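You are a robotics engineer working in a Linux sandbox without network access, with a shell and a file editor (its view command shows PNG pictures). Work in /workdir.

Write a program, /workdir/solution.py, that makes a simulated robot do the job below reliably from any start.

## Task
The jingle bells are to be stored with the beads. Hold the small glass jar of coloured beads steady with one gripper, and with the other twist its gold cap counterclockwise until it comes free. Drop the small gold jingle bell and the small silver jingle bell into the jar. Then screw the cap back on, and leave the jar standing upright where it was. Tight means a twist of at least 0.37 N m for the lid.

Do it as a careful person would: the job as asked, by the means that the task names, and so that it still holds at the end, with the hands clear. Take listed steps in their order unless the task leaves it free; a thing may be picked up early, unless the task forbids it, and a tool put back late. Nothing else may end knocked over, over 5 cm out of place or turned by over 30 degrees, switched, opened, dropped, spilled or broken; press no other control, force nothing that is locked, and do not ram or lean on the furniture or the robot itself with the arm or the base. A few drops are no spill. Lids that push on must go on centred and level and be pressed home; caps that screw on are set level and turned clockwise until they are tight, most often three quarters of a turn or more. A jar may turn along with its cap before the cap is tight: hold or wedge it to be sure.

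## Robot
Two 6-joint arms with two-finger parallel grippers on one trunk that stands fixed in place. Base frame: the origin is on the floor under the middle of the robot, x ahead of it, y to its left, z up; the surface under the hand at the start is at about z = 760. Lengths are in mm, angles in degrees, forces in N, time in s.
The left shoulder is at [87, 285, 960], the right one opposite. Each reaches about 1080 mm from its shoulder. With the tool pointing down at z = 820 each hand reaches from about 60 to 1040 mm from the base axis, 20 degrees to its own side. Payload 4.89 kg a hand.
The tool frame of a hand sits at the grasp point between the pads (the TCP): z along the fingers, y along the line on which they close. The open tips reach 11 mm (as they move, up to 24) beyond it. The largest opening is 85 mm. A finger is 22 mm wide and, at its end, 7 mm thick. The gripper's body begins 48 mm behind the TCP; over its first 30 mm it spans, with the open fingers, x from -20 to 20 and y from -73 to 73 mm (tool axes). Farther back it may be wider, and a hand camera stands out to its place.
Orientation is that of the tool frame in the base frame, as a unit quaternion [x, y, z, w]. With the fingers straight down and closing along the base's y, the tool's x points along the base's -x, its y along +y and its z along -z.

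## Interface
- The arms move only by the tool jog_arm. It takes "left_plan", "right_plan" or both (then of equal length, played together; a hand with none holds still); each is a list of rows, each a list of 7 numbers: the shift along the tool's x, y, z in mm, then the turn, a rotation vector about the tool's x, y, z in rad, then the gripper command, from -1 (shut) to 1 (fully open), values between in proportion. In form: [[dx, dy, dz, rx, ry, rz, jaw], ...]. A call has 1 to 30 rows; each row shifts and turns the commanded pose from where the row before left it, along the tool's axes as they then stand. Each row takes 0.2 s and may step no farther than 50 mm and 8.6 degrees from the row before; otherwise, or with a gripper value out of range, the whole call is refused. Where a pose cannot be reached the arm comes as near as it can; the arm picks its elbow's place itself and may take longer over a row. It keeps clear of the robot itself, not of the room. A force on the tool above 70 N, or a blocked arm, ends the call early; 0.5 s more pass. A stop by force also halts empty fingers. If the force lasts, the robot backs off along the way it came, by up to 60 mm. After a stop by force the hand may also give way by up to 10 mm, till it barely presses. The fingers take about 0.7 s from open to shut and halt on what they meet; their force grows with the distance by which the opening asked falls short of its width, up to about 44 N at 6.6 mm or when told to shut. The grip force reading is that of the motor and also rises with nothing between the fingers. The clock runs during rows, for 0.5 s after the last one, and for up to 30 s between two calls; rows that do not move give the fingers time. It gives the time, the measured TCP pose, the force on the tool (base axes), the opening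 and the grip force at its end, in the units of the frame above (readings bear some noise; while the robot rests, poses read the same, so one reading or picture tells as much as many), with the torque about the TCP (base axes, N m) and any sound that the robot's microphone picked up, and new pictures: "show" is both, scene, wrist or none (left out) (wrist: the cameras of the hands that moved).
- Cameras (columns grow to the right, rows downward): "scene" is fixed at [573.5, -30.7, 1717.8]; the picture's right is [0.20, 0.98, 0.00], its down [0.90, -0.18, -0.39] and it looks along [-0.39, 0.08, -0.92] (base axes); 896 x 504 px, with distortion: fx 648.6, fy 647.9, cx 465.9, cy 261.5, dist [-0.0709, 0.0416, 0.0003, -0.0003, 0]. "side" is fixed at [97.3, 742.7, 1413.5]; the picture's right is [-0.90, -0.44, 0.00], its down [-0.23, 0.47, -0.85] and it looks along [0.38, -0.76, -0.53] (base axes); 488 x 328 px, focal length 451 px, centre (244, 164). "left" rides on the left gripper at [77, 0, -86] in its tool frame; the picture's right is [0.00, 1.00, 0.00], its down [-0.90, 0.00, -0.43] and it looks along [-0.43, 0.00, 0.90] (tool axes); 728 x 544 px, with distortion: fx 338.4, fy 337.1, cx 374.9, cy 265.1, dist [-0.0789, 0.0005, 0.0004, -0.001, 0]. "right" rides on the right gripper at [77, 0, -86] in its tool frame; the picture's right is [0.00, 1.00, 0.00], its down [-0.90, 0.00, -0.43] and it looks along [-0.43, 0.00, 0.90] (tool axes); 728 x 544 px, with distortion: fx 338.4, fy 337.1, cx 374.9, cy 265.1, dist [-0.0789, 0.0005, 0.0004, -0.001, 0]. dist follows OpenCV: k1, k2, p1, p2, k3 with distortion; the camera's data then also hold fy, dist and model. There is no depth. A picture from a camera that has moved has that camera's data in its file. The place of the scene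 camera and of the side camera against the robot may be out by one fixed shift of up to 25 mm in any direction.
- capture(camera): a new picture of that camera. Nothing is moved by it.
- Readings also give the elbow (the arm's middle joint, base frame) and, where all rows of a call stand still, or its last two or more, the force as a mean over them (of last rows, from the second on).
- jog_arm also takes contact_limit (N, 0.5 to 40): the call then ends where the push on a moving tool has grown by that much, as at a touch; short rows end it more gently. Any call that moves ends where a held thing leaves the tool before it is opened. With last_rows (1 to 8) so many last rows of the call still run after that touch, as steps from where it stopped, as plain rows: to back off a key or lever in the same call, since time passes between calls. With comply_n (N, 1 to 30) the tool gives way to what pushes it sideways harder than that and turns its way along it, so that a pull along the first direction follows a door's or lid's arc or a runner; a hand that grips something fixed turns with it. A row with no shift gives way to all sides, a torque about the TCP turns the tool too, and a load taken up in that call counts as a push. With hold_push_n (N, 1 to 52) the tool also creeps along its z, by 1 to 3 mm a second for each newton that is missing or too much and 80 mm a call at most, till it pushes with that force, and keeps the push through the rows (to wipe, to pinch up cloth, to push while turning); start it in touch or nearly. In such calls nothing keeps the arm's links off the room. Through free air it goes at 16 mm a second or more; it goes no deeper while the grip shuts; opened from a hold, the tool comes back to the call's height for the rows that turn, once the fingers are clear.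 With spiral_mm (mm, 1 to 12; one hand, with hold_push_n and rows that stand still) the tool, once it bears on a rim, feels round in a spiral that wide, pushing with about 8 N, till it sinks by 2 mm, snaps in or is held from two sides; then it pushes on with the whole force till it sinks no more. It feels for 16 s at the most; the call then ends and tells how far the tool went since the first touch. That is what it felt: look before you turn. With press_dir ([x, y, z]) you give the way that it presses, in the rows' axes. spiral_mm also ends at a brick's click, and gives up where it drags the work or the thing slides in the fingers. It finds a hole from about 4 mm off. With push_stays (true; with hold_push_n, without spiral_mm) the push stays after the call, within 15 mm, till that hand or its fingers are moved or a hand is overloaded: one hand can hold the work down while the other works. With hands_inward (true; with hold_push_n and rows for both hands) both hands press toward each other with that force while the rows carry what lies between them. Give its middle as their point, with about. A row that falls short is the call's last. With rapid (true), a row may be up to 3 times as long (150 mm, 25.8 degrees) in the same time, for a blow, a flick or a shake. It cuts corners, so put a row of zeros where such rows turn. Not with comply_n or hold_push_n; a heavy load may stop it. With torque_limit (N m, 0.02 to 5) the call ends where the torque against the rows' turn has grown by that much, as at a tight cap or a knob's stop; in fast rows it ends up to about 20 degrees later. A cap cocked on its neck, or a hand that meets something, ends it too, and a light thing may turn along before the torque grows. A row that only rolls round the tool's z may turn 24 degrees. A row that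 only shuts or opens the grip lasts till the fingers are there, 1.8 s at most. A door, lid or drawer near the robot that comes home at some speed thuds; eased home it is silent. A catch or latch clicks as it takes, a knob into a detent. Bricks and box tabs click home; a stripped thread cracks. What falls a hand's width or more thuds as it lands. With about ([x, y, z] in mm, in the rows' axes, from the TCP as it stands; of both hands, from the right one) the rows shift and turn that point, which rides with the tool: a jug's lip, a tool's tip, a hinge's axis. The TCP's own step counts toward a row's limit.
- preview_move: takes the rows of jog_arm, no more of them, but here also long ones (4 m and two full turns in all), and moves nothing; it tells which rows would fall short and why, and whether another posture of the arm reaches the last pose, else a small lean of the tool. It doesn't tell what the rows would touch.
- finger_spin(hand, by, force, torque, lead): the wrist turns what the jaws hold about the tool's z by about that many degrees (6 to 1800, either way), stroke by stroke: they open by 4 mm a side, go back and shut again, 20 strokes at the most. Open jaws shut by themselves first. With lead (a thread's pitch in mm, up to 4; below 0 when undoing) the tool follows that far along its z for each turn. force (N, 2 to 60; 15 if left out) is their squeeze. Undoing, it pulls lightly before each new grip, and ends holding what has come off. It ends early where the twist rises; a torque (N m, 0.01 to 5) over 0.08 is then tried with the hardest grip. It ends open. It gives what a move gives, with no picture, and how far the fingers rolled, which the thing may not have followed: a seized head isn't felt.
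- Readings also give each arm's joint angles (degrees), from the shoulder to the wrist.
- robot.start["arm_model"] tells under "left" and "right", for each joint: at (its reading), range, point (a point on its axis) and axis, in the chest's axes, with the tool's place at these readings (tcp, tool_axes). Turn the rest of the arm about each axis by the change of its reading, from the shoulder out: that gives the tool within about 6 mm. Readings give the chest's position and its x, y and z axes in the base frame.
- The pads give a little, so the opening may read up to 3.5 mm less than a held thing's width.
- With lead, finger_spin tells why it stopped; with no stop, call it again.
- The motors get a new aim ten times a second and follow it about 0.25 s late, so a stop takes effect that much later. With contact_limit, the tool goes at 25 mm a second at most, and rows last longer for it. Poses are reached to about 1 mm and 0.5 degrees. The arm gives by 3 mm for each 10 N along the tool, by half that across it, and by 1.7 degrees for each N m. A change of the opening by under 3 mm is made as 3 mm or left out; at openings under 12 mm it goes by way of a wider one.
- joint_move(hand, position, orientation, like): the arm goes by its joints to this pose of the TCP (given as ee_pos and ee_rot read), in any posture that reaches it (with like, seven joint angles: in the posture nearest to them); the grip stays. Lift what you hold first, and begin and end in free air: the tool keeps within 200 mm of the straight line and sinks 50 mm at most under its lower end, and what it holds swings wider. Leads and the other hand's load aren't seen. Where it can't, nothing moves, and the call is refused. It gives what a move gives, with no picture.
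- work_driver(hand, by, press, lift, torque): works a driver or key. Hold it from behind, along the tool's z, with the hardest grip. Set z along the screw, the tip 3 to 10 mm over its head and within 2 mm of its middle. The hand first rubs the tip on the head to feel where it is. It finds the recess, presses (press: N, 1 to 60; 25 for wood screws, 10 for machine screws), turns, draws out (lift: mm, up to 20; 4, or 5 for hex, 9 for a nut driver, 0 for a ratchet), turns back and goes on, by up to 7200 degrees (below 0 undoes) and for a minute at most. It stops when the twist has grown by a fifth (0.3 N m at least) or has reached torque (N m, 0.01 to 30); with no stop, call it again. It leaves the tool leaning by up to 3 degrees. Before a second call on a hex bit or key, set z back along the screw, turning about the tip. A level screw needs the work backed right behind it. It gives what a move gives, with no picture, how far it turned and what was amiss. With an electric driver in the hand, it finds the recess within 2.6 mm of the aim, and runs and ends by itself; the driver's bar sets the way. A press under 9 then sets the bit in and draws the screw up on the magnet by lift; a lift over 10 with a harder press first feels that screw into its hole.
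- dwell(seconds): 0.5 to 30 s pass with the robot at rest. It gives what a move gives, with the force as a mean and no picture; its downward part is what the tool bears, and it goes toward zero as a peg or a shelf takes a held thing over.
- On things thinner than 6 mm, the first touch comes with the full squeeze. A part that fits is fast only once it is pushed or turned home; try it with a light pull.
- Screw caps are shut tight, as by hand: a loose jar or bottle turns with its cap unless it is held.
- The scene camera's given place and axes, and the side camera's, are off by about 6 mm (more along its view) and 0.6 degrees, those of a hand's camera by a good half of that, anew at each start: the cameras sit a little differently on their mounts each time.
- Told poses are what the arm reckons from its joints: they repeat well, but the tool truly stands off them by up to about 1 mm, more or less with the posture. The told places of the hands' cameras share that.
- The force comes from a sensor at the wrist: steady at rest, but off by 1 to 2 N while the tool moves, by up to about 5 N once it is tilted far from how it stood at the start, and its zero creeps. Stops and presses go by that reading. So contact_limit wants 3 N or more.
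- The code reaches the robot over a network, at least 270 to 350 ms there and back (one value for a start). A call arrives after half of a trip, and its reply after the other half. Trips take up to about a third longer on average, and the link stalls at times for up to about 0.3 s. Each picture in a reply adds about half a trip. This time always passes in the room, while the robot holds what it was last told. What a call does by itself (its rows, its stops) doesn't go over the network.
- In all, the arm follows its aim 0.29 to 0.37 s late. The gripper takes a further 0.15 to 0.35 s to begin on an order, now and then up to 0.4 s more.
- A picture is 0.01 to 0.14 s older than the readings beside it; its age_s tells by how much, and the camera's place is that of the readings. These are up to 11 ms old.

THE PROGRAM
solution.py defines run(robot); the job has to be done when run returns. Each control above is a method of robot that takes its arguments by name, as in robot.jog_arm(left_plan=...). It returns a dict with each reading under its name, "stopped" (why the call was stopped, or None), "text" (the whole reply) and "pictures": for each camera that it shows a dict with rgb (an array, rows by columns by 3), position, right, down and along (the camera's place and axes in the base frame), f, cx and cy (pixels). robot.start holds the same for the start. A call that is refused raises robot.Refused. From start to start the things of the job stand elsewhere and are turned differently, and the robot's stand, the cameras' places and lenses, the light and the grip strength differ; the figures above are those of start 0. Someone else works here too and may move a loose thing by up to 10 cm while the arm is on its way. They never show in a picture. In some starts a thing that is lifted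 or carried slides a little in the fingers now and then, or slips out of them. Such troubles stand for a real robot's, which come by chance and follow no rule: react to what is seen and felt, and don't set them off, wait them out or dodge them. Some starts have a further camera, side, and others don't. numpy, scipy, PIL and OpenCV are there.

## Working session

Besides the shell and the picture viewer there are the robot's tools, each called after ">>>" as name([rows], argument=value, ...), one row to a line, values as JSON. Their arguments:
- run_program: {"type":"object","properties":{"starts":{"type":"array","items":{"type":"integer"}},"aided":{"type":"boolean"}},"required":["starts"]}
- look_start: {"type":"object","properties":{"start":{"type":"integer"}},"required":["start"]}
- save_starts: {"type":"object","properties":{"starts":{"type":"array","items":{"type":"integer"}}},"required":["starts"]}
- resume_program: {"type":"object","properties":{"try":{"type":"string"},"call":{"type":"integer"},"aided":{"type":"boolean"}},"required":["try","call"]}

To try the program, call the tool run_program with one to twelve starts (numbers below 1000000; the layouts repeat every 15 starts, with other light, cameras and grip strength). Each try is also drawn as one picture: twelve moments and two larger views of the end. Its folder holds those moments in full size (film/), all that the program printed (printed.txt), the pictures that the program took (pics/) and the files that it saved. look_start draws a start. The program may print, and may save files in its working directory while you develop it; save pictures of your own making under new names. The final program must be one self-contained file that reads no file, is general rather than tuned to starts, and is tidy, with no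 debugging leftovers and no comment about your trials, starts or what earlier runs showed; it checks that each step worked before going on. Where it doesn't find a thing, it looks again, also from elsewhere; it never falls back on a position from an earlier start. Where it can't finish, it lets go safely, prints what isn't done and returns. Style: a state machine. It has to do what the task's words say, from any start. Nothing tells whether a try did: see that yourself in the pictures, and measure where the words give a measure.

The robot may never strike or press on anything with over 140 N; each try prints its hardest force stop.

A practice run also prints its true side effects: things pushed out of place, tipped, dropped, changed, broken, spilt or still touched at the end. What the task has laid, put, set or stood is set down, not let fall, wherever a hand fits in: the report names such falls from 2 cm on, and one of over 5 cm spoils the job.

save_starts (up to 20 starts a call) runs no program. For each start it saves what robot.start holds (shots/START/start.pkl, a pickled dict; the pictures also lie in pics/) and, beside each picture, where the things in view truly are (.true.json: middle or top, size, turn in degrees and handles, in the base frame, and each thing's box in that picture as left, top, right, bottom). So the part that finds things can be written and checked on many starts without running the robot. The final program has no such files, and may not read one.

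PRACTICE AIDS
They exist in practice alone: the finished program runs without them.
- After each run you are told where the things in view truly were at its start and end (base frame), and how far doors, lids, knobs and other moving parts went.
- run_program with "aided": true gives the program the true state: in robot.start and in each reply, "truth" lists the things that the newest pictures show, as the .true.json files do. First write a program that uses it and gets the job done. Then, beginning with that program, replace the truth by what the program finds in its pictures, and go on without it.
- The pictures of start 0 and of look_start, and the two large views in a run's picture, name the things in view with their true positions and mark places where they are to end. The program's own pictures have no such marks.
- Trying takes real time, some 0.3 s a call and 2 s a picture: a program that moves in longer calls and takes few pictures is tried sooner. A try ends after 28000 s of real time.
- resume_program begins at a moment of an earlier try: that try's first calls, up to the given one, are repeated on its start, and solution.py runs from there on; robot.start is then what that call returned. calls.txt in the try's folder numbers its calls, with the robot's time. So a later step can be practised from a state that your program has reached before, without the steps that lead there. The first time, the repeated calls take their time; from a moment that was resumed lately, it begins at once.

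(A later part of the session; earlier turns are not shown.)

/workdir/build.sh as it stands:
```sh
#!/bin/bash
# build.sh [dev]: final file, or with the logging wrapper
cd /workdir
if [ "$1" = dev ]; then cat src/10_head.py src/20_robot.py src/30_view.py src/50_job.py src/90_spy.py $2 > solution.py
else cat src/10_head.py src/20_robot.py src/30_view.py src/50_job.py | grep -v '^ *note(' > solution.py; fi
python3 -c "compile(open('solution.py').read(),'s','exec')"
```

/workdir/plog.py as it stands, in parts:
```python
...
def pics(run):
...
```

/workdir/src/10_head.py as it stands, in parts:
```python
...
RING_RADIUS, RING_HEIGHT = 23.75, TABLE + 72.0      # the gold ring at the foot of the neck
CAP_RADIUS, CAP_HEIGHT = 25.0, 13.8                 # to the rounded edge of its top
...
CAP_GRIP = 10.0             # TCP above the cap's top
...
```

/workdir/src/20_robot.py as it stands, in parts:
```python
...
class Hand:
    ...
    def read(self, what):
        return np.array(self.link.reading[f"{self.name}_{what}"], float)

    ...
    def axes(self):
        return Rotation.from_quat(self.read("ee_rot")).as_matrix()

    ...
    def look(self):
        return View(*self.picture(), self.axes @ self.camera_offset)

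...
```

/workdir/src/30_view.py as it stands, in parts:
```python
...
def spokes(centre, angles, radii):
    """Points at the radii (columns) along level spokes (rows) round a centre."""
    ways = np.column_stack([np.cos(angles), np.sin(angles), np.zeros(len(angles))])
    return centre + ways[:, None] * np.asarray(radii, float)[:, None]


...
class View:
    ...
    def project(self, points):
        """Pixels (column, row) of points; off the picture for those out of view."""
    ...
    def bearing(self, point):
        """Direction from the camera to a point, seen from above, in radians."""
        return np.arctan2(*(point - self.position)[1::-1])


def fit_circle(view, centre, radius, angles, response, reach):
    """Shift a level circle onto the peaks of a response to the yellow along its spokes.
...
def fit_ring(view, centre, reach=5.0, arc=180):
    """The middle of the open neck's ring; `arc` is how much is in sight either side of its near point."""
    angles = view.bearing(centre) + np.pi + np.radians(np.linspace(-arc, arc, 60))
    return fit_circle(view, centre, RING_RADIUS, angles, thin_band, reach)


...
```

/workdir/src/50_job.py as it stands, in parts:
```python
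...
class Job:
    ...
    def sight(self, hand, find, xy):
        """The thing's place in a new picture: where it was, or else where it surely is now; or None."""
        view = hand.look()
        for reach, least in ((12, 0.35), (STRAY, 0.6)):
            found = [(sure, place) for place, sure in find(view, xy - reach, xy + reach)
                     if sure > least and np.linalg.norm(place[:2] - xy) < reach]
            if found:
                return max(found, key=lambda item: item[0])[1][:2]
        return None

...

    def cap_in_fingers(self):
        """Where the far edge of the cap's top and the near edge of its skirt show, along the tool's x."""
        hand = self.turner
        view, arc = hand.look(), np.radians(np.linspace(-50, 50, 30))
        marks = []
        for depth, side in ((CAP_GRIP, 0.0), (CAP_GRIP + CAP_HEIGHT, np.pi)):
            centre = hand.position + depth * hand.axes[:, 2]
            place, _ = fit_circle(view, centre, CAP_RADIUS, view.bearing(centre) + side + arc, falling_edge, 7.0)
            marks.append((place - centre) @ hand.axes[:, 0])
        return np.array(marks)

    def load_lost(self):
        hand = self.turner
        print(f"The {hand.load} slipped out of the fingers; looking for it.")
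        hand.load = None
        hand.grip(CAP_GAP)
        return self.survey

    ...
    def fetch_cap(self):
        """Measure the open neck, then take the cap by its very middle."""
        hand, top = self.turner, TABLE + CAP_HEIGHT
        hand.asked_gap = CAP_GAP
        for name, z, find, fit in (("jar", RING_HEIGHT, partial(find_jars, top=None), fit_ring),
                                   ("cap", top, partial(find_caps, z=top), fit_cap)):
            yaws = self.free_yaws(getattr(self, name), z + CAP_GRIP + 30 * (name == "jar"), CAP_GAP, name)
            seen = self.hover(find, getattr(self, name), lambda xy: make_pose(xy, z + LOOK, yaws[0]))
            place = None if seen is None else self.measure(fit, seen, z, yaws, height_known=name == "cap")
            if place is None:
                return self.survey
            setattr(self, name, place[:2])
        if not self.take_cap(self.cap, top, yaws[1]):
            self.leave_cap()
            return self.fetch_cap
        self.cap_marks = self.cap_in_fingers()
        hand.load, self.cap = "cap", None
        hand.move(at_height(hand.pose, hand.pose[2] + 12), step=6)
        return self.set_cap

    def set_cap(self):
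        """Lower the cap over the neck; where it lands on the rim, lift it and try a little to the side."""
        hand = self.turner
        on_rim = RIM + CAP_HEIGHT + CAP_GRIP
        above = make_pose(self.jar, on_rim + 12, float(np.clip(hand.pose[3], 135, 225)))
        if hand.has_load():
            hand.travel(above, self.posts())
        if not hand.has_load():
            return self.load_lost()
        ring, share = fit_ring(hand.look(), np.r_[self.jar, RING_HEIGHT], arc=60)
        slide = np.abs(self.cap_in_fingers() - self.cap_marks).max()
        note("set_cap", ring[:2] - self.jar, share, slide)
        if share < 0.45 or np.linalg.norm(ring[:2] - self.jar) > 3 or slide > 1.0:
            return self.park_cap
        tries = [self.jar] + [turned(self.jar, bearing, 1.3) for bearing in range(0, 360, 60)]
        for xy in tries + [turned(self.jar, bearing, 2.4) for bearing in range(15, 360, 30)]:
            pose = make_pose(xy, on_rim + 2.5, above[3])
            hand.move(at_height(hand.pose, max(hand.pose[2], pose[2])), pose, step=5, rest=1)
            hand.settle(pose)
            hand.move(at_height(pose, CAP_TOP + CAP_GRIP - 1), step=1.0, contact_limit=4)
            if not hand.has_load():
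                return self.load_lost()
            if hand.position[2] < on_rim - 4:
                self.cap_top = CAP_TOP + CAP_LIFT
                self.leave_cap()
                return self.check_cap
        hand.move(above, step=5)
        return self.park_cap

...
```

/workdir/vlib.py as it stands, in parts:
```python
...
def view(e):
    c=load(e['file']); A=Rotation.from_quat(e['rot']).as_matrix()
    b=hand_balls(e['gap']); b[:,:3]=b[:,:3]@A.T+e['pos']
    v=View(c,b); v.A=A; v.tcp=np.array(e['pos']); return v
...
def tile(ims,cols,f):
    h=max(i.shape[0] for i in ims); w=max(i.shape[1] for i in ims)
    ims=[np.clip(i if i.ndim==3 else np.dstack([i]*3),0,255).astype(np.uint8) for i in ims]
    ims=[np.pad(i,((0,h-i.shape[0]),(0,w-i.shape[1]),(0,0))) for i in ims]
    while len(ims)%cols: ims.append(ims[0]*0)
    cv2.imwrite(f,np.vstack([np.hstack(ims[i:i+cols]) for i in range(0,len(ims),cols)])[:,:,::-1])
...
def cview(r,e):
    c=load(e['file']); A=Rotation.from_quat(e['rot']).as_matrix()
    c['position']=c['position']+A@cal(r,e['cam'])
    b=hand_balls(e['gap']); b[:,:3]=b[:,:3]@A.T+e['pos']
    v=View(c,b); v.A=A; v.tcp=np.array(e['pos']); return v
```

View /workdir/runs/009_start2/film.png

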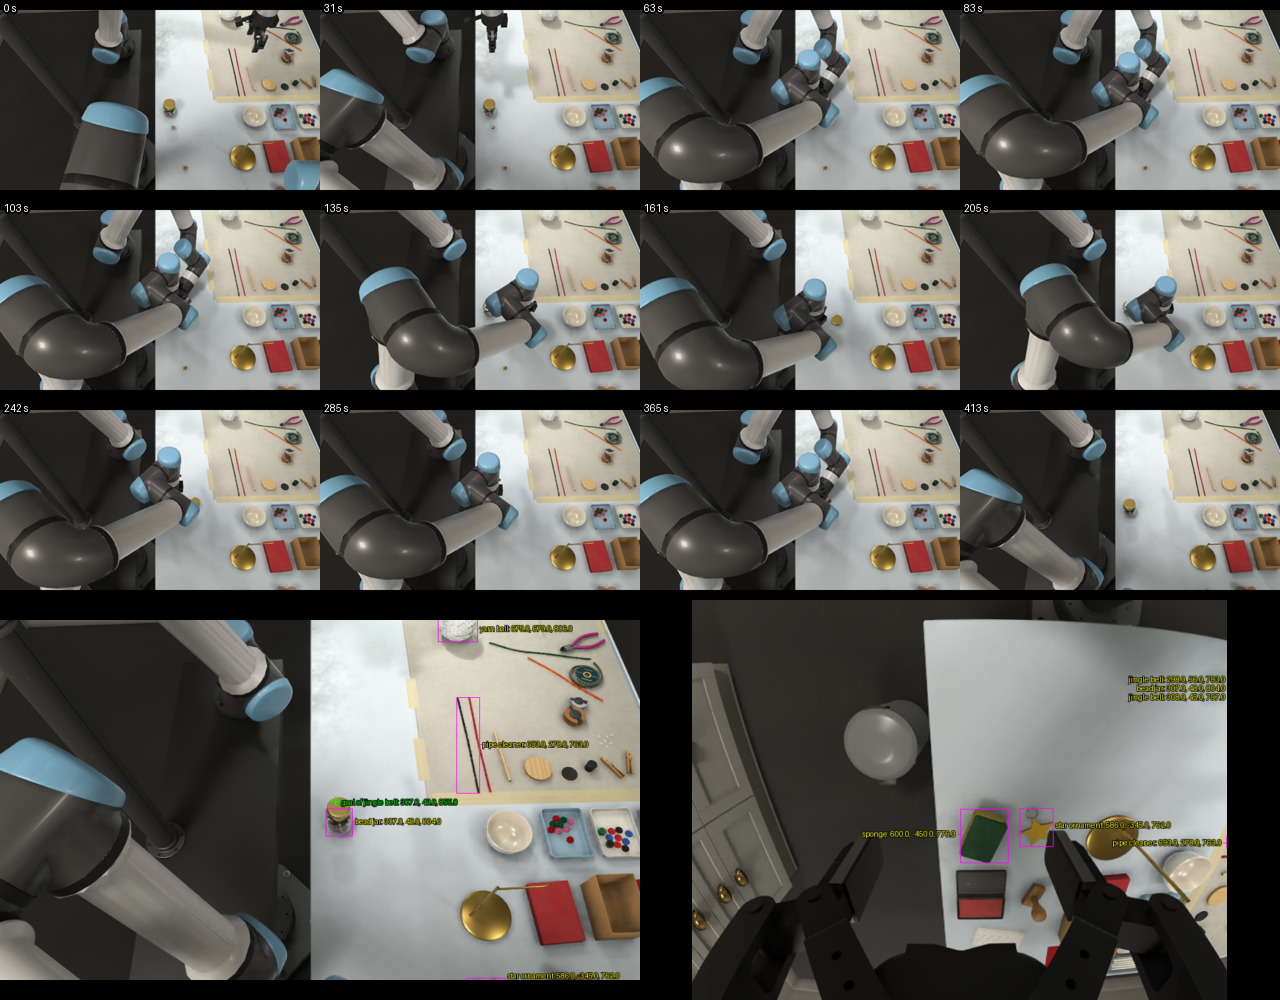

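```bash
cd /workdir; cat vlib.py plog.py; python3 - <<'E'
import json
for l in open('runs/009_start2/piclog.jsonl'):
    e=json.loads(l)
    if e['tag'] in('fetch_cap','set_cap'): print(e['cam'],e['n'],e['tag'],e['call'],e['pos'],e['gap'])
E
sed -n 164,184p runs/009_start2/log.txt | cut -c1-260; ls runs/009_start2/pics | tail -5
```

```text
import json,glob,pickle,numpy as np,cv2,time
from plog import pics, load
exec(open('src/10_head.py').read()+open('src/20_robot.py').read()+open('src/30_view.py').read())
def view(e):
    c=load(e['file']); A=Rotation.from_quat(e['rot']).as_matrix()
    b=hand_balls(e['gap']); b[:,:3]=b[:,:3]@A.T+e['pos']
    v=View(c,b); v.A=A; v.tcp=np.array(e['pos']); return v
RUNS=['runs/007_start0']+[f'runs/008_start{s}' for s in range(1,13)]
def tile(ims,cols,f):
    h=max(i.shape[0] for i in ims); w=max(i.shape[1] for i in ims)
    ims=[np.clip(i if i.ndim==3 else np.dstack([i]*3),0,255).astype(np.uint8) for i in ims]
    ims=[np.pad(i,((0,h-i.shape[0]),(0,w-i.shape[1]),(0,0))) for i in ims]
    while len(ims)%cols: ims.append(ims[0]*0)
    cv2.imwrite(f,np.vstack([np.hstack(ims[i:i+cols]) for i in range(0,len(ims),cols)])[:,:,::-1])
_cal={}
def cal(r,c):
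    if (r,c) not in _cal:
        es=[e for e in pics(r) if e['tag']=='survey' and e['cam']==c][:4]; vs=[view(e) for e in es]
        _cal[r,c]=camera_offset(vs,vs[-1].tcp,vs[-1].A,es[-1]['gap'])
    return _cal[r,c]
def cview(r,e):
    c=load(e['file']); A=Rotation.from_quat(e['rot']).as_matrix()
    c['position']=c['position']+A@cal(r,e['cam'])
    b=hand_balls(e['gap']); b[:,:3]=b[:,:3]@A.T+e['pos']
    v=View(c,b); v.A=A; v.tcp=np.array(e['pos']); return v
import json, glob, numpy as np
from cam import load
from scipy.spatial.transform import Rotation
def pics(run):
    out=[]
    files={c:sorted(glob.glob(f'{run}/pics/*_{c}.png')) for c in ('left','right','scene','side')}
    for l in open(f'{run}/piclog.jsonl'):
        e=json.loads(l)
        if e['n']<len(files[e['cam']]):
            e['file']=files[e['cam']][e['n']]; out.append(e)
    return out
right 15 fetch_cap 86 [306.0, 46.0, 891.5] 65.9
right 16 fetch_cap 88 [306.1, 46.1, 891.5] 65.9
right 17 fetch_cap 90 [305.8, 46.1, 891.5] 65.9
right 18 fetch_cap 92 [434.5, -0.9, 833.2] 65.9
right 19 fetch_cap 94 [434.5, -0.2, 833.4] 65.9
right 20 fetch_cap 96 [434.3, -0.3, 833.4] 65.9
right 21 fetch_cap 103 [434.3, -0.1, 783.9] 50.9
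right 22 set_cap 106 [306.1, 47.5, 883.1] 50.9
right 23 set_cap 107 [306.1, 47.5, 883.1] 50.9
right 25 fetch_cap 114 [306.1, 45.9, 891.4] 66.6
right 26 fetch_cap 116 [306.1, 46.0, 891.4] 66.6
right 27 fetch_cap 118 [305.9, 46.0, 891.6] 66.6
right 28 fetch_cap 120 [432.5, 92.2, 833.9] 66.6
right 29 fetch_cap 122 [432.5, 92.0, 834.1] 66.6
right 30 fetch_cap 124 [432.2, 91.9, 833.5] 66.6
right 31 fetch_cap 131 [432.8, 92.3, 783.1] 50.9
right 32 set_cap 134 [306.5, 46.4, 883.7] 50.9
right 33 set_cap 135 [306.5, 46.4, 883.7] 50.9
 #132 265s r n2 [432.7, 92.3, 795.0] yaw 180.0 F [-1.1, 0.2, 0.1] T [0.01, -0.14, -0.03] gap 50.9 
   MOVED lid 0 [433.0, 92.0, 768.0] -> [433.0, 92.0, 780.0] tilt 0
== set_cap
 #133 270s r n21 [306.5, 46.4, 883.7] yaw 180.0 F [-0.7, -0.4, 0.2] T [0.06, -0.1, 0.0] gap 50.9 
   MOVED lid 0 [433.0, 92.0, 780.0] -> [306.0, 47.0, 868.0] tilt 0
  -> cap_in_fingers [-0.36, 0.31]
set_cap [0.16, 0.52] 0.82 0.32
 #136 274s r n4 [306.2, 46.4, 874.0] yaw 180.0 F [-1.2, -0.4, 0.6] T [0.1, -0.13, 0.01] gap 50.9 
   MOVED lid 0 [306.0, 47.0, 868.0] -> [306.0, 47.0, 858.0] tilt 0
 #137 276s r n16 [306.7, 47.0, 870.6] yaw 180.0 F [-1.0, 0.0, 0.7] T [0.01, -0.13, -0.02] gap 50.9 stopped in row 6 (right hand): the force on the tool changed by as much as was asked; the commanded pose now lies on the row's line, as far along as the tool got
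   MOVED lid 0 [306.0, 47.0, 858.0] -> [306.0, 47.0, 855.0] tilt 0
 #138 277s r n3 [306.7, 45.7, 874.4] yaw 180.0 F [-0.7, 0.7, -0.1] T [-0.07, -0.08, -0.01] gap 50.9 
   MOVED lid 0 [306.0, 47.0, 855.0] -> [306.0, 46.0, 859.0] tilt 1
 #139 279s r n3 [307.7, 46.8, 874.5] yaw 180.0 F [-0.2, 0.2, 0.0] T [-0.01, 0.0, 0.0] gap 50.9 
 #140 280s r n3 [307.7, 46.8, 874.5] yaw 180.0 F [-0.2, 0.1, 0.1] T [0.0, 0.0, 0.0] gap 50.9 
 #141 282s r n3 [306.5, 46.7, 874.7] yaw 180.0 F [0.2, -0.3, 0.1] T [0.06, 0.03, 0.0] gap 50.9 
 #142 285s r n16 [306.6, 46.8, 862.7] yaw 180.0 F [-0.5, -0.6, 0.3] T [0.08, -0.07, 0.01] gap 50.9 stopped in row 14 (right hand): the force on the tool changed by as much as was asked; the commanded pose now lies on the row's line, as far along as the tool go
   MOVED lid 0 [306.0, 47.0, 859.0] -> [306.0, 47.0, 847.0] tilt 1
 #143 287s r n1 [306.6, 46.8, 862.7] yaw 180.0 F [-0.5, -1.0, 0.1] T [0.15, -0.07, 0.01] gap 66.6 
 #144 289s r n4 [306.9, 46.4, 913.1] yaw 180.0 F [-0.2, 0.0, -0.5] T [0.02, -0.02, -0.01] gap 66.6 
== check_cap
225_right.png
227_right.json
227_right.png
232_left.json
232_left.png
```

```bash
cd /workdir; cat > t_fing.py <<'E'
from vlib import *
import sys
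r='runs/009_start2'
ims=[]
for e in pics(r):
    if e['cam']=='right' and e['n'] in (21,23,31,33):
        v=cview(r,e); im=(v.rgb*200).clip(0,255).astype(np.uint8).copy()
        for d in (10,23.8):
            for p in v.project(spokes(v.tcp+d*v.A[:,2],np.radians(np.arange(0,360,12)),[25])[:,0]):
                cv2.circle(im,tuple(int(x) for x in p),1,(0,0,255),-1)
        ims.append(cv2.resize(im[230:480,225:525],None,fx=1.6,fy=1.6))
tile(ims,2,'tmp/a.png')
E
python3 t_fing.py
```

```text
(no output)
```

View /workdir/tmp/a.png

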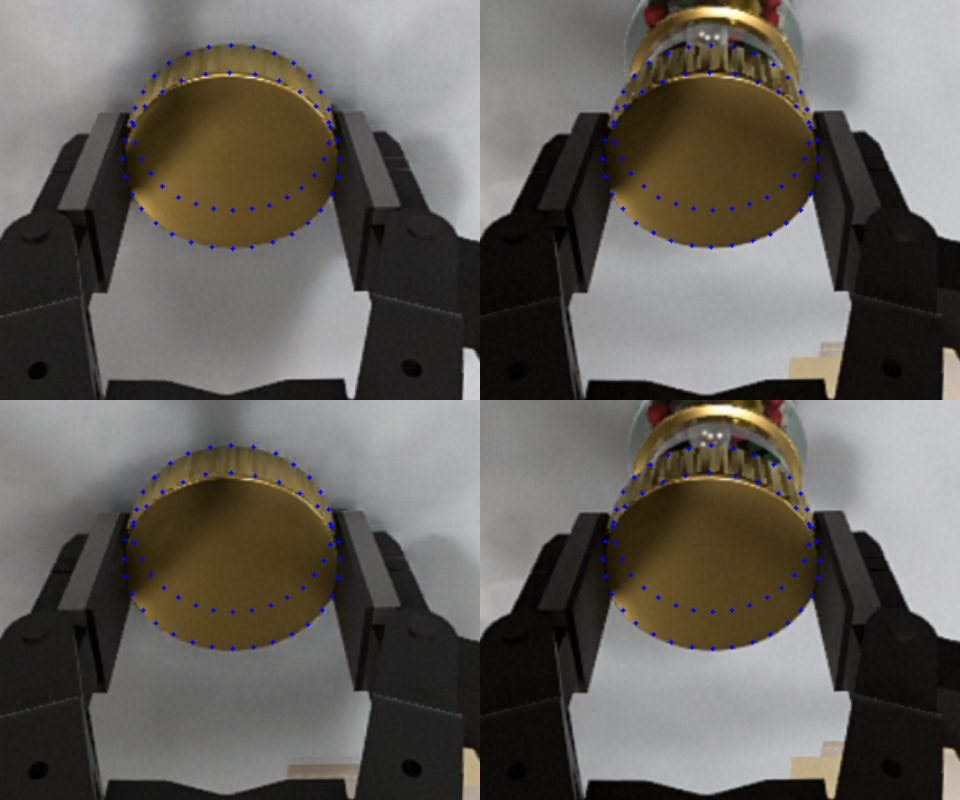

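```bash
cd /workdir; python3 - <<'E'
s=open('src/50_job.py').read()
old=s[s.index('    def cap_in_fingers(self):'):s.index('    def load_lost(self):')]
new='''    def cap_in_fingers(self, view):
        """Where the middle of the cap's top seems to be, along the tool's x and y."""
        hand = self.turner
        centre = hand.position + CAP_GRIP * hand.axes[:, 2]
        arc = view.bearing(centre) + np.radians(np.linspace(-60, 60, 30))
        place, _ = fit_circle(view, centre, CAP_RADIUS, arc, falling_edge, 7.0)
        return (place - centre) @ hand.axes[:, :2]

'''
s=s.replace(old,new)
s=s.replace("self.cap_marks = self.cap_in_fingers()","self.cap_marks = self.cap_in_fingers(hand.look())")
s=s.replace("""        ring, share = fit_ring(hand.look(), np.r_[self.jar, RING_HEIGHT], arc=60)
        slide = np.abs(self.cap_in_fingers() - self.cap_marks).max()
""","""        view = hand.look()
        ring, share = fit_ring(view, np.r_[self.jar, RING_HEIGHT], arc=60)
        slide = np.abs(self.cap_in_fingers(view) - self.cap_marks).max()
""")
open('src/50_job.py','w').write(s)
E
./build.sh dev
```

```text
(no output)
```

>>> run_program(starts=[18,23,24,27,28,29], aided=true)

```text
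start 18: the program ran to its end; ended at 382 s after 170 calls; force stops 0; side effects: none; picture: runs/010_start18/film.png
truly, at the start (base frame, mm): bead jar middle [314.0, 204.0, 804.0], turned -111.0 degrees; jingle bell middle [389.0, 92.0, 770.0], turned 56.0 degrees; jingle bell middle [295.0, -191.0, 770.0], turned -71.0 degrees; bead bowl middle [659.0, -50.0, 783.0], turned 90.0 degrees; lid middle [314.0, 204.0, 844.0], turned -111.0 degrees; ornament stand middle [622.0, -230.0, 864.0], turned 90.0 degrees
truly, at the end (base frame, mm): bead jar middle [311.0, 205.0, 804.0], turned -111.0 degrees; jingle bell middle [298.0, 206.0, 791.0], turned 19.0 degrees; jingle bell middle [319.0, 199.0, 795.0], turned -34.0 degrees; sponge middle [600.0, -500.0, 776.0]; lid middle [311.0, 205.0, 844.0], turned -15.0 degrees; star ornament middle [586.0, -395.0, 762.0], turned 110.0 degrees
Both bells are in the jar, and its cap is on with 0.64 N m.
survey hold_jar unscrew park_cap pick_bell drop_bell check_bell pick_bell drop_bell check_bell fetch_cap set_cap check_cap hold_jar tighten finish t=382

start 23: the program ran to its end; ended at 344 s after 164 calls; force stops 0; side effects: none; picture: runs/010_start23/film.png
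truly, at the start (base frame, mm): bead jar middle [293.0, -21.0, 804.0], turned -95.0 degrees; jingle bell middle [310.0, 34.0, 770.0], turned -179.0 degrees; jingle bell middle [419.0, -70.0, 770.0], turned 123.0 degrees; bead bowl middle [501.0, 0.0, 783.0], turned 90.0 degrees; star ornament middle [586.0, -345.0, 762.0], turned 110.0 degrees; ornament stand middle [622.0, -180.0, 864.0], turned 90.0 degrees; pipe cleaner middle [653.0, 278.0, 763.0]; pipe cleaner middle [682.0, 277.0, 763.0]; lid middle [293.0, -21.0, 844.0], turned -95.0 degrees; sponge middle [600.0, -450.0, 776.0]; coiling dowel middle [735.0, 230.0, 765.0], turned 94.0 degrees; rubber stamp middle [770.0, -330.0, 799.0], turned 158.0 degrees
truly, at the end (base frame, mm): bead jar middle [291.0, -21.0, 804.0], turned -96.0 degrees; jingle bell middle [277.0, -23.0, 792.0], turned 85.0 degrees; jingle bell middle [291.0, -21.0, 795.0], turned -3.0 degrees; sponge middle [600.0, -450.0, 776.0]; star ornament middle [586.0, -345.0, 762.0], turned 110.0 degrees; pipe cleaner middle [653.0, 278.0, 763.0]
Both bells are in the jar, and its cap is on with 0.63 N m.
survey hold_jar unscrew park_cap pick_bell drop_bell check_bell pick_bell drop_bell check_bell fetch_cap set_cap check_cap hold_jar tighten finish t=343

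start 24: the program ran to its end; ended at 377 s after 172 calls; force stops 0; side effects: none; picture: runs/010_start24/film.png
truly, at the start (base frame, mm): bead jar middle [314.0, 204.0, 804.0], turned -146.0 degrees; jingle bell middle [248.0, -39.0, 770.0], turned -156.0 degrees; jingle bell middle [504.0, 57.0, 770.0], turned -161.0 degrees; pipe cleaner middle [653.0, 278.0, 763.0]; pipe cleaner middle [682.0, 277.0, 763.0]; bead bowl middle [600.0, -33.0, 783.0], turned 90.0 degrees; lid middle [314.0, 204.0, 844.0], turned -146.0 degrees; yarn ball middle [679.0, 679.0, 806.0], turned 110.0 degrees; coiling dowel middle [735.0, 230.0, 765.0], turned 94.0 degrees; ornament stand middle [622.0, -180.0, 864.0], turned 90.0 degrees; yarn end middle [737.0, 652.0, 776.0]
truly, at the end (base frame, mm): bead jar middle [314.0, 203.0, 804.0], turned -146.0 degrees; jingle bell middle [304.0, 213.0, 791.0], turned 170.0 degrees; jingle bell middle [317.0, 184.0, 798.0], turned -100.0 degrees; sponge middle [600.0, -450.0, 776.0]; lid middle [314.0, 203.0, 844.0], turned -50.0 degrees; star ornament middle [586.0, -345.0, 762.0], turned 110.0 degrees
Both bells are in the jar, and its cap is on with 0.62 N m.
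survey hold_jar unscrew park_cap pick_bell drop_bell check_bell pick_bell drop_bell check_bell fetch_cap set_cap check_cap hold_jar tighten finish t=377

start 27: the program ran to its end; ended at 366 s after 164 calls; force stops 0; side effects: none; picture: runs/010_start27/film.png
truly, at the start (base frame, mm): bead jar middle [228.0, -148.0, 804.0], turned -69.0 degrees; jingle bell middle [251.0, 31.0, 770.0], turned 164.0 degrees; jingle bell middle [214.0, -3.0, 770.0], turned 93.0 degrees; sponge middle [550.0, -500.0, 776.0]; star ornament middle [536.0, -395.0, 762.0], turned 110.0 degrees; bead bowl middle [598.0, -50.0, 783.0], turned 90.0 degrees; lid middle [228.0, -148.0, 844.0], turned -69.0 degrees; ornament stand middle [572.0, -230.0, 864.0], turned 90.0 degrees
truly, at the end (base frame, mm): bead jar middle [229.0, -148.0, 804.0], turned -69.0 degrees; jingle bell middle [217.0, -156.0, 791.0], turned 105.0 degrees; jingle bell middle [245.0, -155.0, 797.0], turned -167.0 degrees; sponge middle [550.0, -500.0, 776.0]; star ornament middle [536.0, -395.0, 762.0], turned 110.0 degrees; yarn ball middle [629.0, 629.0, 806.0], turned 110.0 degrees; ornament stand middle [572.0, -230.0, 864.0], turned 90.0 degrees; lid middle [229.0, -148.0, 844.0], turned 23.0 degrees; rubber stamp middle [720.0, -380.0, 799.0], turned 158.0 degrees
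Both bells are in the jar, and its cap is on with 0.62 N m.
survey hold_jar unscrew park_cap pick_bell drop_bell check_bell pick_bell drop_bell check_bell fetch_cap set_cap check_cap hold_jar tighten finish t=365

start 28: the program ran to its end; ended at 353 s after 170 calls; force stops 0; side effects: none; picture: runs/010_start28/film.png
truly, at the start (base frame, mm): bead jar middle [353.0, 101.0, 804.0], turned 129.0 degrees; jingle bell middle [255.0, -113.0, 770.0], turned -86.0 degrees; jingle bell middle [435.0, -176.0, 770.0], turned -59.0 degrees; pipe cleaner middle [603.0, 278.0, 763.0]; pipe cleaner middle [632.0, 277.0, 763.0]; coiling dowel middle [685.0, 230.0, 765.0], turned 94.0 degrees; lid middle [353.0, 101.0, 844.0], turned 129.0 degrees; wooden base middle [770.0, 190.0, 765.0], turned 90.0 degrees; ornament stand middle [572.0, -180.0, 864.0], turned 90.0 degrees; bead bowl middle [621.0, 0.0, 783.0], turned 90.0 degrees; star ornament middle [536.0, -345.0, 762.0], turned 110.0 degrees; gift box lid middle [720.0, -180.0, 769.0], turned 93.0 degrees; mini pom-pom middle [777.0, 44.0, 771.0], turned 152.0 degrees; mini pom-pom middle [766.0, 30.0, 771.0], turned 126.0 degrees; rubber stamp middle [720.0, -330.0, 799.0], turned 158.0 degrees; toy hat brim middle [850.0, 175.0, 762.0], turned 90.0 degrees
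truly, at the end (base frame, mm): bead jar middle [352.0, 100.0, 804.0], turned 129.0 degrees; jingle bell middle [355.0, 110.0, 791.0], turned -50.0 degrees; jingle bell middle [355.0, 87.0, 794.0], turned 33.0 degrees; sponge middle [550.0, -450.0, 776.0]; star ornament middle [536.0, -345.0, 762.0], turned 110.0 degrees; yarn ball middle [629.0, 679.0, 806.0], turned 110.0 degrees; pipe cleaner middle [603.0, 278.0, 763.0]; pipe cleaner middle [632.0, 277.0, 763.0]; yarn end middle [687.0, 652.0, 776.0]; lid middle [352.0, 100.0, 844.0], turned -134.0 degrees
Both bells are in the jar, and its cap is on with 0.65 N m.
survey hold_jar unscrew park_cap pick_bell drop_bell check_bell pick_bell drop_bell check_bell fetch_cap set_cap check_cap hold_jar tighten finish t=353

start 29: the program ran to its end; ended at 364 s after 166 calls; force stops 0; side effects: none; picture: runs/010_start29/film.png
truly, at the start (base frame, mm): bead jar middle [314.0, 127.0, 804.0], turned -68.0 degrees; jingle bell middle [510.0, 51.0, 770.0], turned 43.0 degrees; jingle bell middle [457.0, -49.0, 770.0], turned -23.0 degrees; lid middle [314.0, 127.0, 844.0], turned -68.0 degrees; pipe cleaner middle [653.0, 278.0, 763.0]; pipe cleaner middle [682.0, 277.0, 763.0]; coiling dowel middle [735.0, 230.0, 765.0], turned 94.0 degrees; ornament stand middle [622.0, -180.0, 864.0], turned 90.0 degrees; bead bowl middle [666.0, 0.0, 783.0], turned 90.0 degrees
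truly, at the end (base frame, mm): bead jar middle [314.0, 128.0, 804.0], turned -69.0 degrees; jingle bell middle [307.0, 119.0, 790.0], turned -130.0 degrees; jingle bell middle [327.0, 128.0, 793.0], turned -122.0 degrees; sponge middle [600.0, -450.0, 776.0]; star ornament middle [586.0, -345.0, 762.0], turned 110.0 degrees; lid middle [314.0, 128.0, 844.0], turned -2.0 degrees; yarn ball middle [679.0, 679.0, 806.0], turned 110.0 degrees
Both bells are in the jar, and its cap is on with 0.65 N m.
survey hold_jar unscrew park_cap pick_bell drop_bell check_bell pick_bell drop_bell check_bell fetch_cap set_cap check_cap hold_jar tighten finish t=364
```

```bash
cd /workdir; for s in 18 23 24 27 28 29; do echo "--- $s"; grep -E "^(  -> (plan_hold|measure|cap_in)|set_cap|check_cap|tighten)" runs/010_start$s/log.txt | cut -c1-120 | tr '\n' ';'; echo; awk '/== set_cap/,/== check_cap/' runs/010_start$s/log.txt | grep -c "stopped in row"; done; cat runs/010_start18/printed.txt
```

```text
--- 18
  -> plan_hold ['left', np.float64(240.0)];  -> measure [314.23, 203.49, 850.0];  -> measure [313.98, 203.62, 831.06];  -> measure [353.51, -4.13, 773.8];  -> cap_in_fingers [0.81, 0.13];  -> cap_in_fingers [0.55, 0.13];set_cap [-0.2, 0.08] 0.8 0.26;  -> measure [313.2, 203.85, 853.17];check_cap [-0.78, 0.24, 3.17];  -> plan_hold ['left', np.float64(240.0)];  -> measure [310.83, 204.22, 853.81];  -> measure [310.88, 204.65, 850.39];tighten 253.32 0.64 True 0.39;
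1
--- 23
  -> plan_hold ['left', np.float64(232.5)];  -> measure [292.16, -20.99, 850.0];  -> measure [292.45, -21.47, 831.52];  -> measure [361.37, -137.77, 773.8];  -> cap_in_fingers [0.87, -0.5];  -> cap_in_fingers [0.49, -0.69];set_cap [0.04, 0.46] 1.0 0.39;  -> measure [291.8, -21.37, 853.12];check_cap [-0.65, 0.1, 3.12];  -> plan_hold ['left', np.float64(232.5)];  -> measure [290.8, -21.32, 854.19];  -> measure [291.29, -20.29, 849.89];tighten 253.26 0.63 True -0.11;
1
--- 24
  -> plan_hold ['left', np.float64(240.0)];  -> measure [313.63, 203.84, 850.0];  -> measure [313.62, 203.67, 831.3];  -> measure [331.7, 101.97, 773.8];  -> cap_in_fingers [-0.61, -0.18];  -> cap_in_fingers [-0.61, 0.35];set_cap [0.82, 0.36] 0.8 0.53;  -> measure [315.06, 203.14, 853.01];check_cap [1.44, -0.54, 3.01];  -> plan_hold ['left', np.float64(240.0)];  -> measure [314.61, 203.04, 853.73];  -> measure [314.57, 203.48, 849.85];tighten 253.35 0.62 True -0.15;
2
--- 27
  -> plan_hold ['left', np.float64(217.5)];  -> measure [228.91, -148.05, 850.0];  -> measure [228.89, -148.87, 831.61];  -> measure [333.44, -235.68, 773.8];  -> cap_in_fingers [-2.05, -0.67];  -> cap_in_fingers [-2.37, -0.54];set_cap [0.61, -0.45] 0.93 0.33;  -> measure [229.55, -148.22, 852.88];check_cap [0.66, 0.65, 2.88];  -> plan_hold ['left', np.float64(217.5)];  -> measure [229.38, -148.34, 853.29];  -> measure [229.61, -148.31, 850.09];tighten 253.57 0.62 True 0.09;
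1
--- 28
  -> plan_hold ['left', np.float64(232.5)];  -> measure [354.02, 100.7, 850.0];  -> measure [353.84, 101.07, 831.0];  -> measure [336.71, -2.81, 773.8];  -> cap_in_fingers [0.3, -0.58];  -> cap_in_fingers [0.65, -0.51];set_cap [0.25, -0.93] 0.82 0.35;  -> measure [352.41, 100.55, 853.28];check_cap [-1.43, -0.52, 3.28];  -> plan_hold ['left', np.float64(232.5)];  -> measure [352.94, 100.13, 854.12];  -> measure [352.42, 100.54, 850.37];tighten 253.71 0.65 True 0.37;
1
--- 29
  -> plan_hold ['left', np.float64(232.5)];  -> measure [313.33, 126.73, 850.0];  -> measure [313.36, 126.41, 831.5];  -> measure [365.81, 35.3, 773.8];  -> cap_in_fingers [-1.01, 0.13];  -> cap_in_fingers [-1.25, 0.28];set_cap [0.45, 0.97] 0.82 0.23;  -> measure [313.85, 127.57, 853.28];check_cap [0.49, 1.16, 3.28];  -> plan_hold ['left', np.float64(232.5)];  -> measure [313.55, 127.61, 854.16];  -> measure [314.24, 128.25, 849.81];tighten 254.41 0.65 True -0.19;
1
Both bells are in the jar, and its cap is on with 0.64 N m.
survey hold_jar unscrew park_cap pick_bell drop_bell check_bell pick_bell drop_bell check_bell fetch_cap set_cap check_cap hold_jar tighten finish t=382
```

>>> run_program(starts=[30,31,34,35,36,37,40,41])

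```text
start 30: the program ran to its end; ended at 376 s after 172 calls; force stops 0; side effects: none; picture: runs/011_start30/film.png
truly, at the start (base frame, mm): bead jar middle [354.0, 61.0, 804.0], turned 30.0 degrees; jingle bell middle [337.0, 204.0, 770.0], turned 94.0 degrees; jingle bell middle [407.0, -121.0, 770.0], turned -121.0 degrees; pipe cleaner middle [603.0, 278.0, 763.0]; pipe cleaner middle [632.0, 277.0, 763.0]; ornament stand middle [572.0, -180.0, 864.0], turned 90.0 degrees; coiling dowel middle [685.0, 230.0, 765.0], turned 94.0 degrees; lid middle [354.0, 61.0, 844.0], turned 29.0 degrees; bead bowl middle [468.0, 0.0, 783.0], turned 90.0 degrees; gift box lid middle [720.0, -180.0, 769.0], turned 93.0 degrees; wooden base middle [770.0, 190.0, 765.0], turned 90.0 degrees; mini pom-pom middle [758.0, 15.0, 771.0], turned 105.0 degrees; star ornament middle [536.0, -345.0, 762.0], turned 110.0 degrees; mini pom-pom middle [776.0, 11.0, 771.0], turned 110.0 degrees; mini pom-pom middle [766.0, 30.0, 771.0], turned 126.0 degrees; rubber stamp middle [720.0, -330.0, 799.0], turned 158.0 degrees
truly, at the end (base frame, mm): bead jar middle [352.0, 61.0, 804.0], turned 27.0 degrees; jingle bell middle [359.0, 52.0, 791.0], turned -61.0 degrees; jingle bell middle [344.0, 54.0, 795.0], turned 61.0 degrees; sponge middle [550.0, -450.0, 776.0]; star ornament middle [536.0, -345.0, 762.0], turned 110.0 degrees; yarn ball middle [629.0, 679.0, 806.0], turned 110.0 degrees; pipe cleaner middle [603.0, 278.0, 763.0]; pipe cleaner middle [632.0, 277.0, 763.0]
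Both bells are in the jar, and its cap is on with 0.65 N m.
survey hold_jar unscrew park_cap pick_bell drop_bell check_bell pick_bell drop_bell check_bell fetch_cap set_cap check_cap hold_jar tighten finish t=376

start 31: the program ran to its end; ended at 353 s after 169 calls; force stops 0; side effects: none; picture: runs/011_start31/film.png
truly, at the start (base frame, mm): bead jar middle [397.0, 154.0, 804.0], turned -45.0 degrees; jingle bell middle [369.0, -10.0, 770.0], turned -97.0 degrees; jingle bell middle [340.0, 54.0, 770.0], turned -64.0 degrees; lid middle [397.0, 154.0, 844.0], turned -45.0 degrees; pipe cleaner middle [603.0, 228.0, 763.0]; pipe cleaner middle [632.0, 227.0, 763.0]; yarn ball middle [629.0, 629.0, 806.0], turned 110.0 degrees; bead bowl middle [667.0, -50.0, 783.0], turned 90.0 degrees; coiling dowel middle [685.0, 180.0, 765.0], turned 94.0 degrees; yarn end middle [687.0, 602.0, 776.0]; ornament stand middle [572.0, -230.0, 864.0], turned 90.0 degrees; wooden base middle [770.0, 140.0, 765.0], turned 90.0 degrees
truly, at the end (base frame, mm): bead jar middle [397.0, 155.0, 804.0], turned -47.0 degrees; jingle bell middle [390.0, 143.0, 792.0], turned -69.0 degrees; jingle bell middle [414.0, 162.0, 795.0], turned -144.0 degrees; sponge middle [550.0, -500.0, 776.0]; star ornament middle [536.0, -395.0, 762.0], turned 110.0 degrees; yarn ball middle [629.0, 629.0, 806.0], turned 110.0 degrees; lid middle [397.0, 155.0, 844.0], turned 5.0 degrees; ornament stand middle [572.0, -230.0, 864.0], turned 90.0 degrees; yarn end middle [687.0, 602.0, 776.0]; rubber stamp middle [720.0, -380.0, 799.0], turned 158.0 degrees
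truly, parts that move: brown first winding arch turns from 0 (shut) to 120 (open) degrees: 0 at the start, 0 to 0 on the way, 0 at the end
Both bells are in the jar, and its cap is on with 0.64 N m.
survey hold_jar unscrew park_cap pick_bell drop_bell check_bell pick_bell drop_bell check_bell fetch_cap set_cap check_cap hold_jar tighten finish t=353

start 34: the program ran to its end; ended at 378 s after 170 calls; force stops 0; side effects: none; picture: runs/011_start34/film.png
truly, at the start (base frame, mm): bead jar middle [397.0, 225.0, 804.0], turned -76.0 degrees; jingle bell middle [297.0, -220.0, 770.0], turned 47.0 degrees; jingle bell middle [344.0, -139.0, 770.0], turned 157.0 degrees; lid middle [397.0, 225.0, 844.0], turned -76.0 degrees; bead bowl middle [550.0, -91.0, 783.0], turned 90.0 degrees; ornament stand middle [572.0, -230.0, 864.0], turned 90.0 degrees; pipe cleaner middle [603.0, 228.0, 763.0]; pipe cleaner middle [632.0, 227.0, 763.0]; yarn ball middle [629.0, 629.0, 806.0], turned 110.0 degrees; gift box lid middle [720.0, -230.0, 769.0], turned 93.0 degrees; mini pom-pom middle [758.0, -35.0, 771.0], turned 105.0 degrees; coiling dowel middle [685.0, 180.0, 765.0], turned 94.0 degrees; yarn end middle [687.0, 602.0, 776.0]; mini pom-pom middle [766.0, -20.0, 771.0], turned 126.0 degrees; mini pom-pom middle [776.0, -39.0, 771.0], turned 110.0 degrees; mini pom-pom middle [783.0, -22.0, 771.0], turned 94.0 degrees
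truly, at the end (base frame, mm): bead jar middle [395.0, 224.0, 804.0], turned -81.0 degrees; jingle bell middle [392.0, 212.0, 791.0], turned 27.0 degrees; jingle bell middle [380.0, 227.0, 796.0], turned 63.0 degrees; sponge middle [550.0, -500.0, 776.0]; lid middle [395.0, 224.0, 844.0], turned 13.0 degrees; star ornament middle [536.0, -395.0, 762.0], turned 110.0 degrees; ornament stand middle [572.0, -230.0, 864.0], turned 90.0 degrees; rubber stamp middle [720.0, -380.0, 799.0], turned 158.0 degrees
truly, parts that move: brown first winding arch turns from 0 (shut) to 120 (open) degrees: 0 at the start, 0 to 0 on the way, 0 at the end
Both bells are in the jar, and its cap is on with 0.62 N m.
survey hold_jar unscrew park_cap pick_bell drop_bell check_bell pick_bell drop_bell check_bell fetch_cap set_cap check_cap hold_jar tighten finish t=378

start 35: the program ran to its end; ended at 415 s after 190 calls; force stops 0; side effects: none; picture: runs/011_start35/film.png
truly, at the start (base frame, mm): bead jar middle [257.0, 137.0, 804.0], turned 177.0 degrees; jingle bell middle [311.0, 9.0, 770.0], turned -29.0 degrees; jingle bell middle [352.0, -145.0, 770.0], turned -142.0 degrees; ornament stand middle [572.0, -180.0, 864.0], turned 90.0 degrees; bead bowl middle [502.0, 0.0, 783.0], turned 90.0 degrees; gift box lid middle [720.0, -180.0, 769.0], turned 93.0 degrees; star ornament middle [536.0, -345.0, 762.0], turned 110.0 degrees; rubber stamp middle [720.0, -330.0, 799.0], turned 158.0 degrees; pipe cleaner middle [603.0, 278.0, 763.0]; pipe cleaner middle [632.0, 277.0, 763.0]; mini pom-pom middle [758.0, 15.0, 771.0], turned 105.0 degrees; gift box middle [840.0, -180.0, 795.0], turned 90.0 degrees; sponge middle [550.0, -450.0,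 776.0]; mini pom-pom middle [776.0, 11.0, 771.0], turned 110.0 degrees; mini pom-pom middle [766.0, 30.0, 771.0], turned 126.0 degrees; mini pom-pom middle [797.0, -12.0, 771.0], turned 127.0 degrees
truly, at the end (base frame, mm): bead jar middle [258.0, 134.0, 804.0], turned 179.0 degrees; jingle bell middle [254.0, 144.0, 789.0], turned 124.0 degrees; jingle bell middle [270.0, 127.0, 795.0], turned 167.0 degrees; sponge middle [550.0, -450.0, 776.0]; star ornament middle [536.0, -345.0, 762.0], turned 110.0 degrees; pipe cleaner middle [603.0, 278.0, 763.0]; pipe cleaner middle [632.0, 277.0, 763.0]; lid middle [258.0, 134.0, 844.0], turned -79.0 degrees
Both bells are in the jar, and its cap is on with 0.64 N m.
survey hold_jar unscrew park_cap pick_bell drop_bell check_bell pick_bell drop_bell check_bell fetch_cap set_cap park_cap fetch_cap set_cap check_cap hold_jar tighten finish t=415

start 36: the program ran to its end; ended at 356 s after 163 calls; force stops 0; side effects: none; picture: runs/011_start36/film.png
truly, at the start (base frame, mm): bead jar middle [283.0, 97.0, 804.0], turned -104.0 degrees; jingle bell middle [322.0, -87.0, 770.0], turned 0.0 degrees; jingle bell middle [441.0, -29.0, 770.0], turned 132.0 degrees; coiling dowel middle [685.0, 330.0, 765.0], turned 94.0 degrees; pipe cleaner middle [632.0, 377.0, 763.0]; pipe cleaner middle [603.0, 378.0, 763.0]; wooden base middle [770.0, 290.0, 765.0], turned 90.0 degrees; star ornament middle [536.0, -245.0, 762.0], turned 110.0 degrees; ornament stand middle [572.0, -80.0, 864.0], turned 90.0 degrees; mini pom-pom middle [777.0, 144.0, 771.0], turned 152.0 degrees; mini pom-pom middle [766.0, 130.0, 771.0], turned 126.0 degrees; toy hat brim middle [850.0, 275.0, 762.0], turned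 90.0 degrees; sponge middle [550.0, -350.0, 776.0]; mini pom-pom middle [795.0, 141.0, 771.0], turned 148.0 degrees; mini pom-pom middle [758.0, 115.0, 771.0], turned 105.0 degrees; mini pom-pom middle [783.0, 128.0, 771.0], turned 94.0 degrees
truly, at the end (base frame, mm): bead jar middle [283.0, 97.0, 804.0], turned -105.0 degrees; jingle bell middle [269.0, 96.0, 790.0], turned 134.0 degrees; jingle bell middle [298.0, 86.0, 795.0], turned -2.0 degrees; sponge middle [550.0, -350.0, 776.0]; pipe cleaner middle [603.0, 378.0, 763.0]; pipe cleaner middle [632.0, 377.0, 763.0]; star ornament middle [536.0, -245.0, 762.0], turned 110.0 degrees; coiling dowel middle [685.0, 330.0, 765.0], turned 94.0 degrees
Both bells are in the jar, and its cap is on with 0.64 N m.
survey hold_jar unscrew park_cap pick_bell drop_bell check_bell pick_bell drop_bell check_bell fetch_cap set_cap check_cap hold_jar tighten finish t=356

start 37: the program ran to its end; ended at 360 s after 165 calls; force stops 0; side effects: none; picture: runs/011_start37/film.png
truly, at the start (base frame, mm): bead jar middle [411.0, 141.0, 804.0], turned 95.0 degrees; jingle bell middle [441.0, -73.0, 770.0], turned 101.0 degrees; jingle bell middle [246.0, -248.0, 770.0], turned -92.0 degrees; ornament stand middle [572.0, -230.0, 864.0], turned 90.0 degrees; pipe cleaner middle [603.0, 228.0, 763.0]; pipe cleaner middle [632.0, 227.0, 763.0]; lid middle [411.0, 141.0, 844.0], turned 95.0 degrees; bead bowl middle [599.0, -50.0, 783.0], turned 90.0 degrees; star ornament middle [536.0, -395.0, 762.0], turned 110.0 degrees; coiling dowel middle [685.0, 180.0, 765.0], turned 94.0 degrees; gift box lid middle [720.0, -230.0, 769.0], turned 93.0 degrees; rubber stamp middle [720.0, -380.0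, 799.0], turned 158.0 degrees; yarn ball middle [629.0, 629.0, 806.0], turned 110.0 degrees; yarn end middle [687.0, 602.0, 776.0]; sponge middle [550.0, -500.0, 776.0]; wooden base middle [770.0, 140.0, 765.0], turned 90.0 degrees
truly, at the end (base frame, mm): bead jar middle [412.0, 139.0, 804.0], turned 97.0 degrees; jingle bell middle [421.0, 148.0, 791.0], turned 128.0 degrees; jingle bell middle [409.0, 125.0, 797.0], turned -123.0 degrees; sponge middle [550.0, -500.0, 776.0]; star ornament middle [536.0, -395.0, 762.0], turned 110.0 degrees; yarn ball middle [629.0, 629.0, 806.0], turned 110.0 degrees; lid middle [412.0, 139.0, 844.0], turned 148.0 degrees; ornament stand middle [572.0, -230.0, 864.0], turned 90.0 degrees; yarn end middle [687.0, 602.0, 776.0]; rubber stamp middle [720.0, -380.0, 799.0], turned 158.0 degrees
Both bells are in the jar, and its cap is on with 0.60 N m.
survey hold_jar unscrew park_cap pick_bell drop_bell check_bell pick_bell drop_bell check_bell fetch_cap set_cap check_cap hold_jar tighten finish t=360

start 40: the program ran to its end; ended at 354 s after 162 calls; force stops 0; side effects: none; picture: runs/011_start40/film.png
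truly, at the start (base frame, mm): bead jar middle [468.0, 157.0, 804.0], turned -90.0 degrees; jingle bell middle [326.0, -118.0, 770.0], turned -147.0 degrees; jingle bell middle [325.0, -5.0, 770.0], turned 143.0 degrees; lid middle [468.0, 157.0, 844.0], turned -91.0 degrees; pipe cleaner middle [653.0, 278.0, 763.0]; pipe cleaner middle [682.0, 277.0, 763.0]; ornament stand middle [622.0, -180.0, 864.0], turned 90.0 degrees; coiling dowel middle [735.0, 230.0, 765.0], turned 94.0 degrees; gift box lid middle [770.0, -180.0, 769.0], turned 93.0 degrees; star ornament middle [586.0, -345.0, 762.0], turned 110.0 degrees; rubber stamp middle [770.0, -330.0, 799.0], turned 158.0 degrees; bead bowl middle [497.0, 0.0, 783.0], turned 90.0 degrees; wooden base middle [820.0, 190.0, 765.0], turned 90.0 degrees; sponge middle [600.0, -450.0, 776.0]; gift box middle [890.0, -180.0, 795.0], turned 90.0 degrees
truly, at the end (base frame, mm): bead jar middle [469.0, 157.0, 804.0], turned -90.0 degrees; jingle bell middle [458.0, 150.0, 791.0], turned -55.0 degrees; jingle bell middle [483.0, 156.0, 795.0], turned -137.0 degrees; sponge middle [600.0, -450.0, 776.0]; star ornament middle [586.0, -345.0, 762.0], turned 110.0 degrees; lid middle [469.0, 157.0, 844.0], turned 11.0 degrees; yarn ball middle [679.0, 679.0, 806.0], turned 110.0 degrees
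Both bells are in the jar, and its cap is on with 0.67 N m.
survey hold_jar unscrew park_cap pick_bell drop_bell check_bell pick_bell drop_bell check_bell fetch_cap set_cap check_cap hold_jar tighten finish t=353

start 41: the program ran to its end; ended at 372 s after 175 calls; force stops 0; side effects: none; picture: runs/011_start41/film.png
truly, at the start (base frame, mm): bead jar middle [418.0, 203.0, 804.0], turned 165.0 degrees; jingle bell middle [291.0, 136.0, 770.0], turned -6.0 degrees; jingle bell middle [318.0, 49.0, 770.0], turned -73.0 degrees; bead bowl middle [667.0, 0.0, 783.0], turned 90.0 degrees; ornament stand middle [572.0, -180.0, 864.0], turned 90.0 degrees; gift box lid middle [720.0, -180.0, 769.0], turned 93.0 degrees; lid middle [418.0, 203.0, 844.0], turned 165.0 degrees; mini pom-pom middle [758.0, 16.0, 771.0], turned 105.0 degrees; mini pom-pom middle [766.0, 31.0, 771.0], turned 126.0 degrees; mini pom-pom middle [776.0, 11.0, 771.0], turned 110.0 degrees; mini pom-pom middle [783.0, 29.0, 771.0], turned 94.0 degrees; mini pom-pom middle [777.0, 44.0, 771.0], turned 152.0 degrees; mini pom-pom middle [797.0, -11.0, 771.0], turned 127.0 degrees; pom-pom tray middle [790.0, 5.0, 771.0], turned 90.0 degrees; mini pom-pom middle [796.0, 16.0, 771.0], turned 133.0 degrees; mini pom-pom middle [795.0, 41.0, 771.0], turned 148.0 degrees
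truly, at the end (base frame, mm): bead jar middle [414.0, 203.0, 804.0], turned 158.0 degrees; jingle bell middle [415.0, 216.0, 792.0], turned -17.0 degrees; jingle bell middle [425.0, 202.0, 795.0], turned -21.0 degrees; sponge middle [550.0, -450.0, 776.0]; lid middle [414.0, 203.0, 844.0], turned -104.0 degrees; star ornament middle [536.0, -345.0, 762.0], turned 110.0 degrees; pipe cleaner middle [603.0, 278.0, 763.0]; pipe cleaner middle [632.0, 278.0, 763.0]
Both bells are in the jar, and its cap is on with 0.63 N m.
survey hold_jar unscrew park_cap pick_bell drop_bell check_bell pick_bell drop_bell check_bell fetch_cap set_cap check_cap hold_jar tighten finish t=372
```

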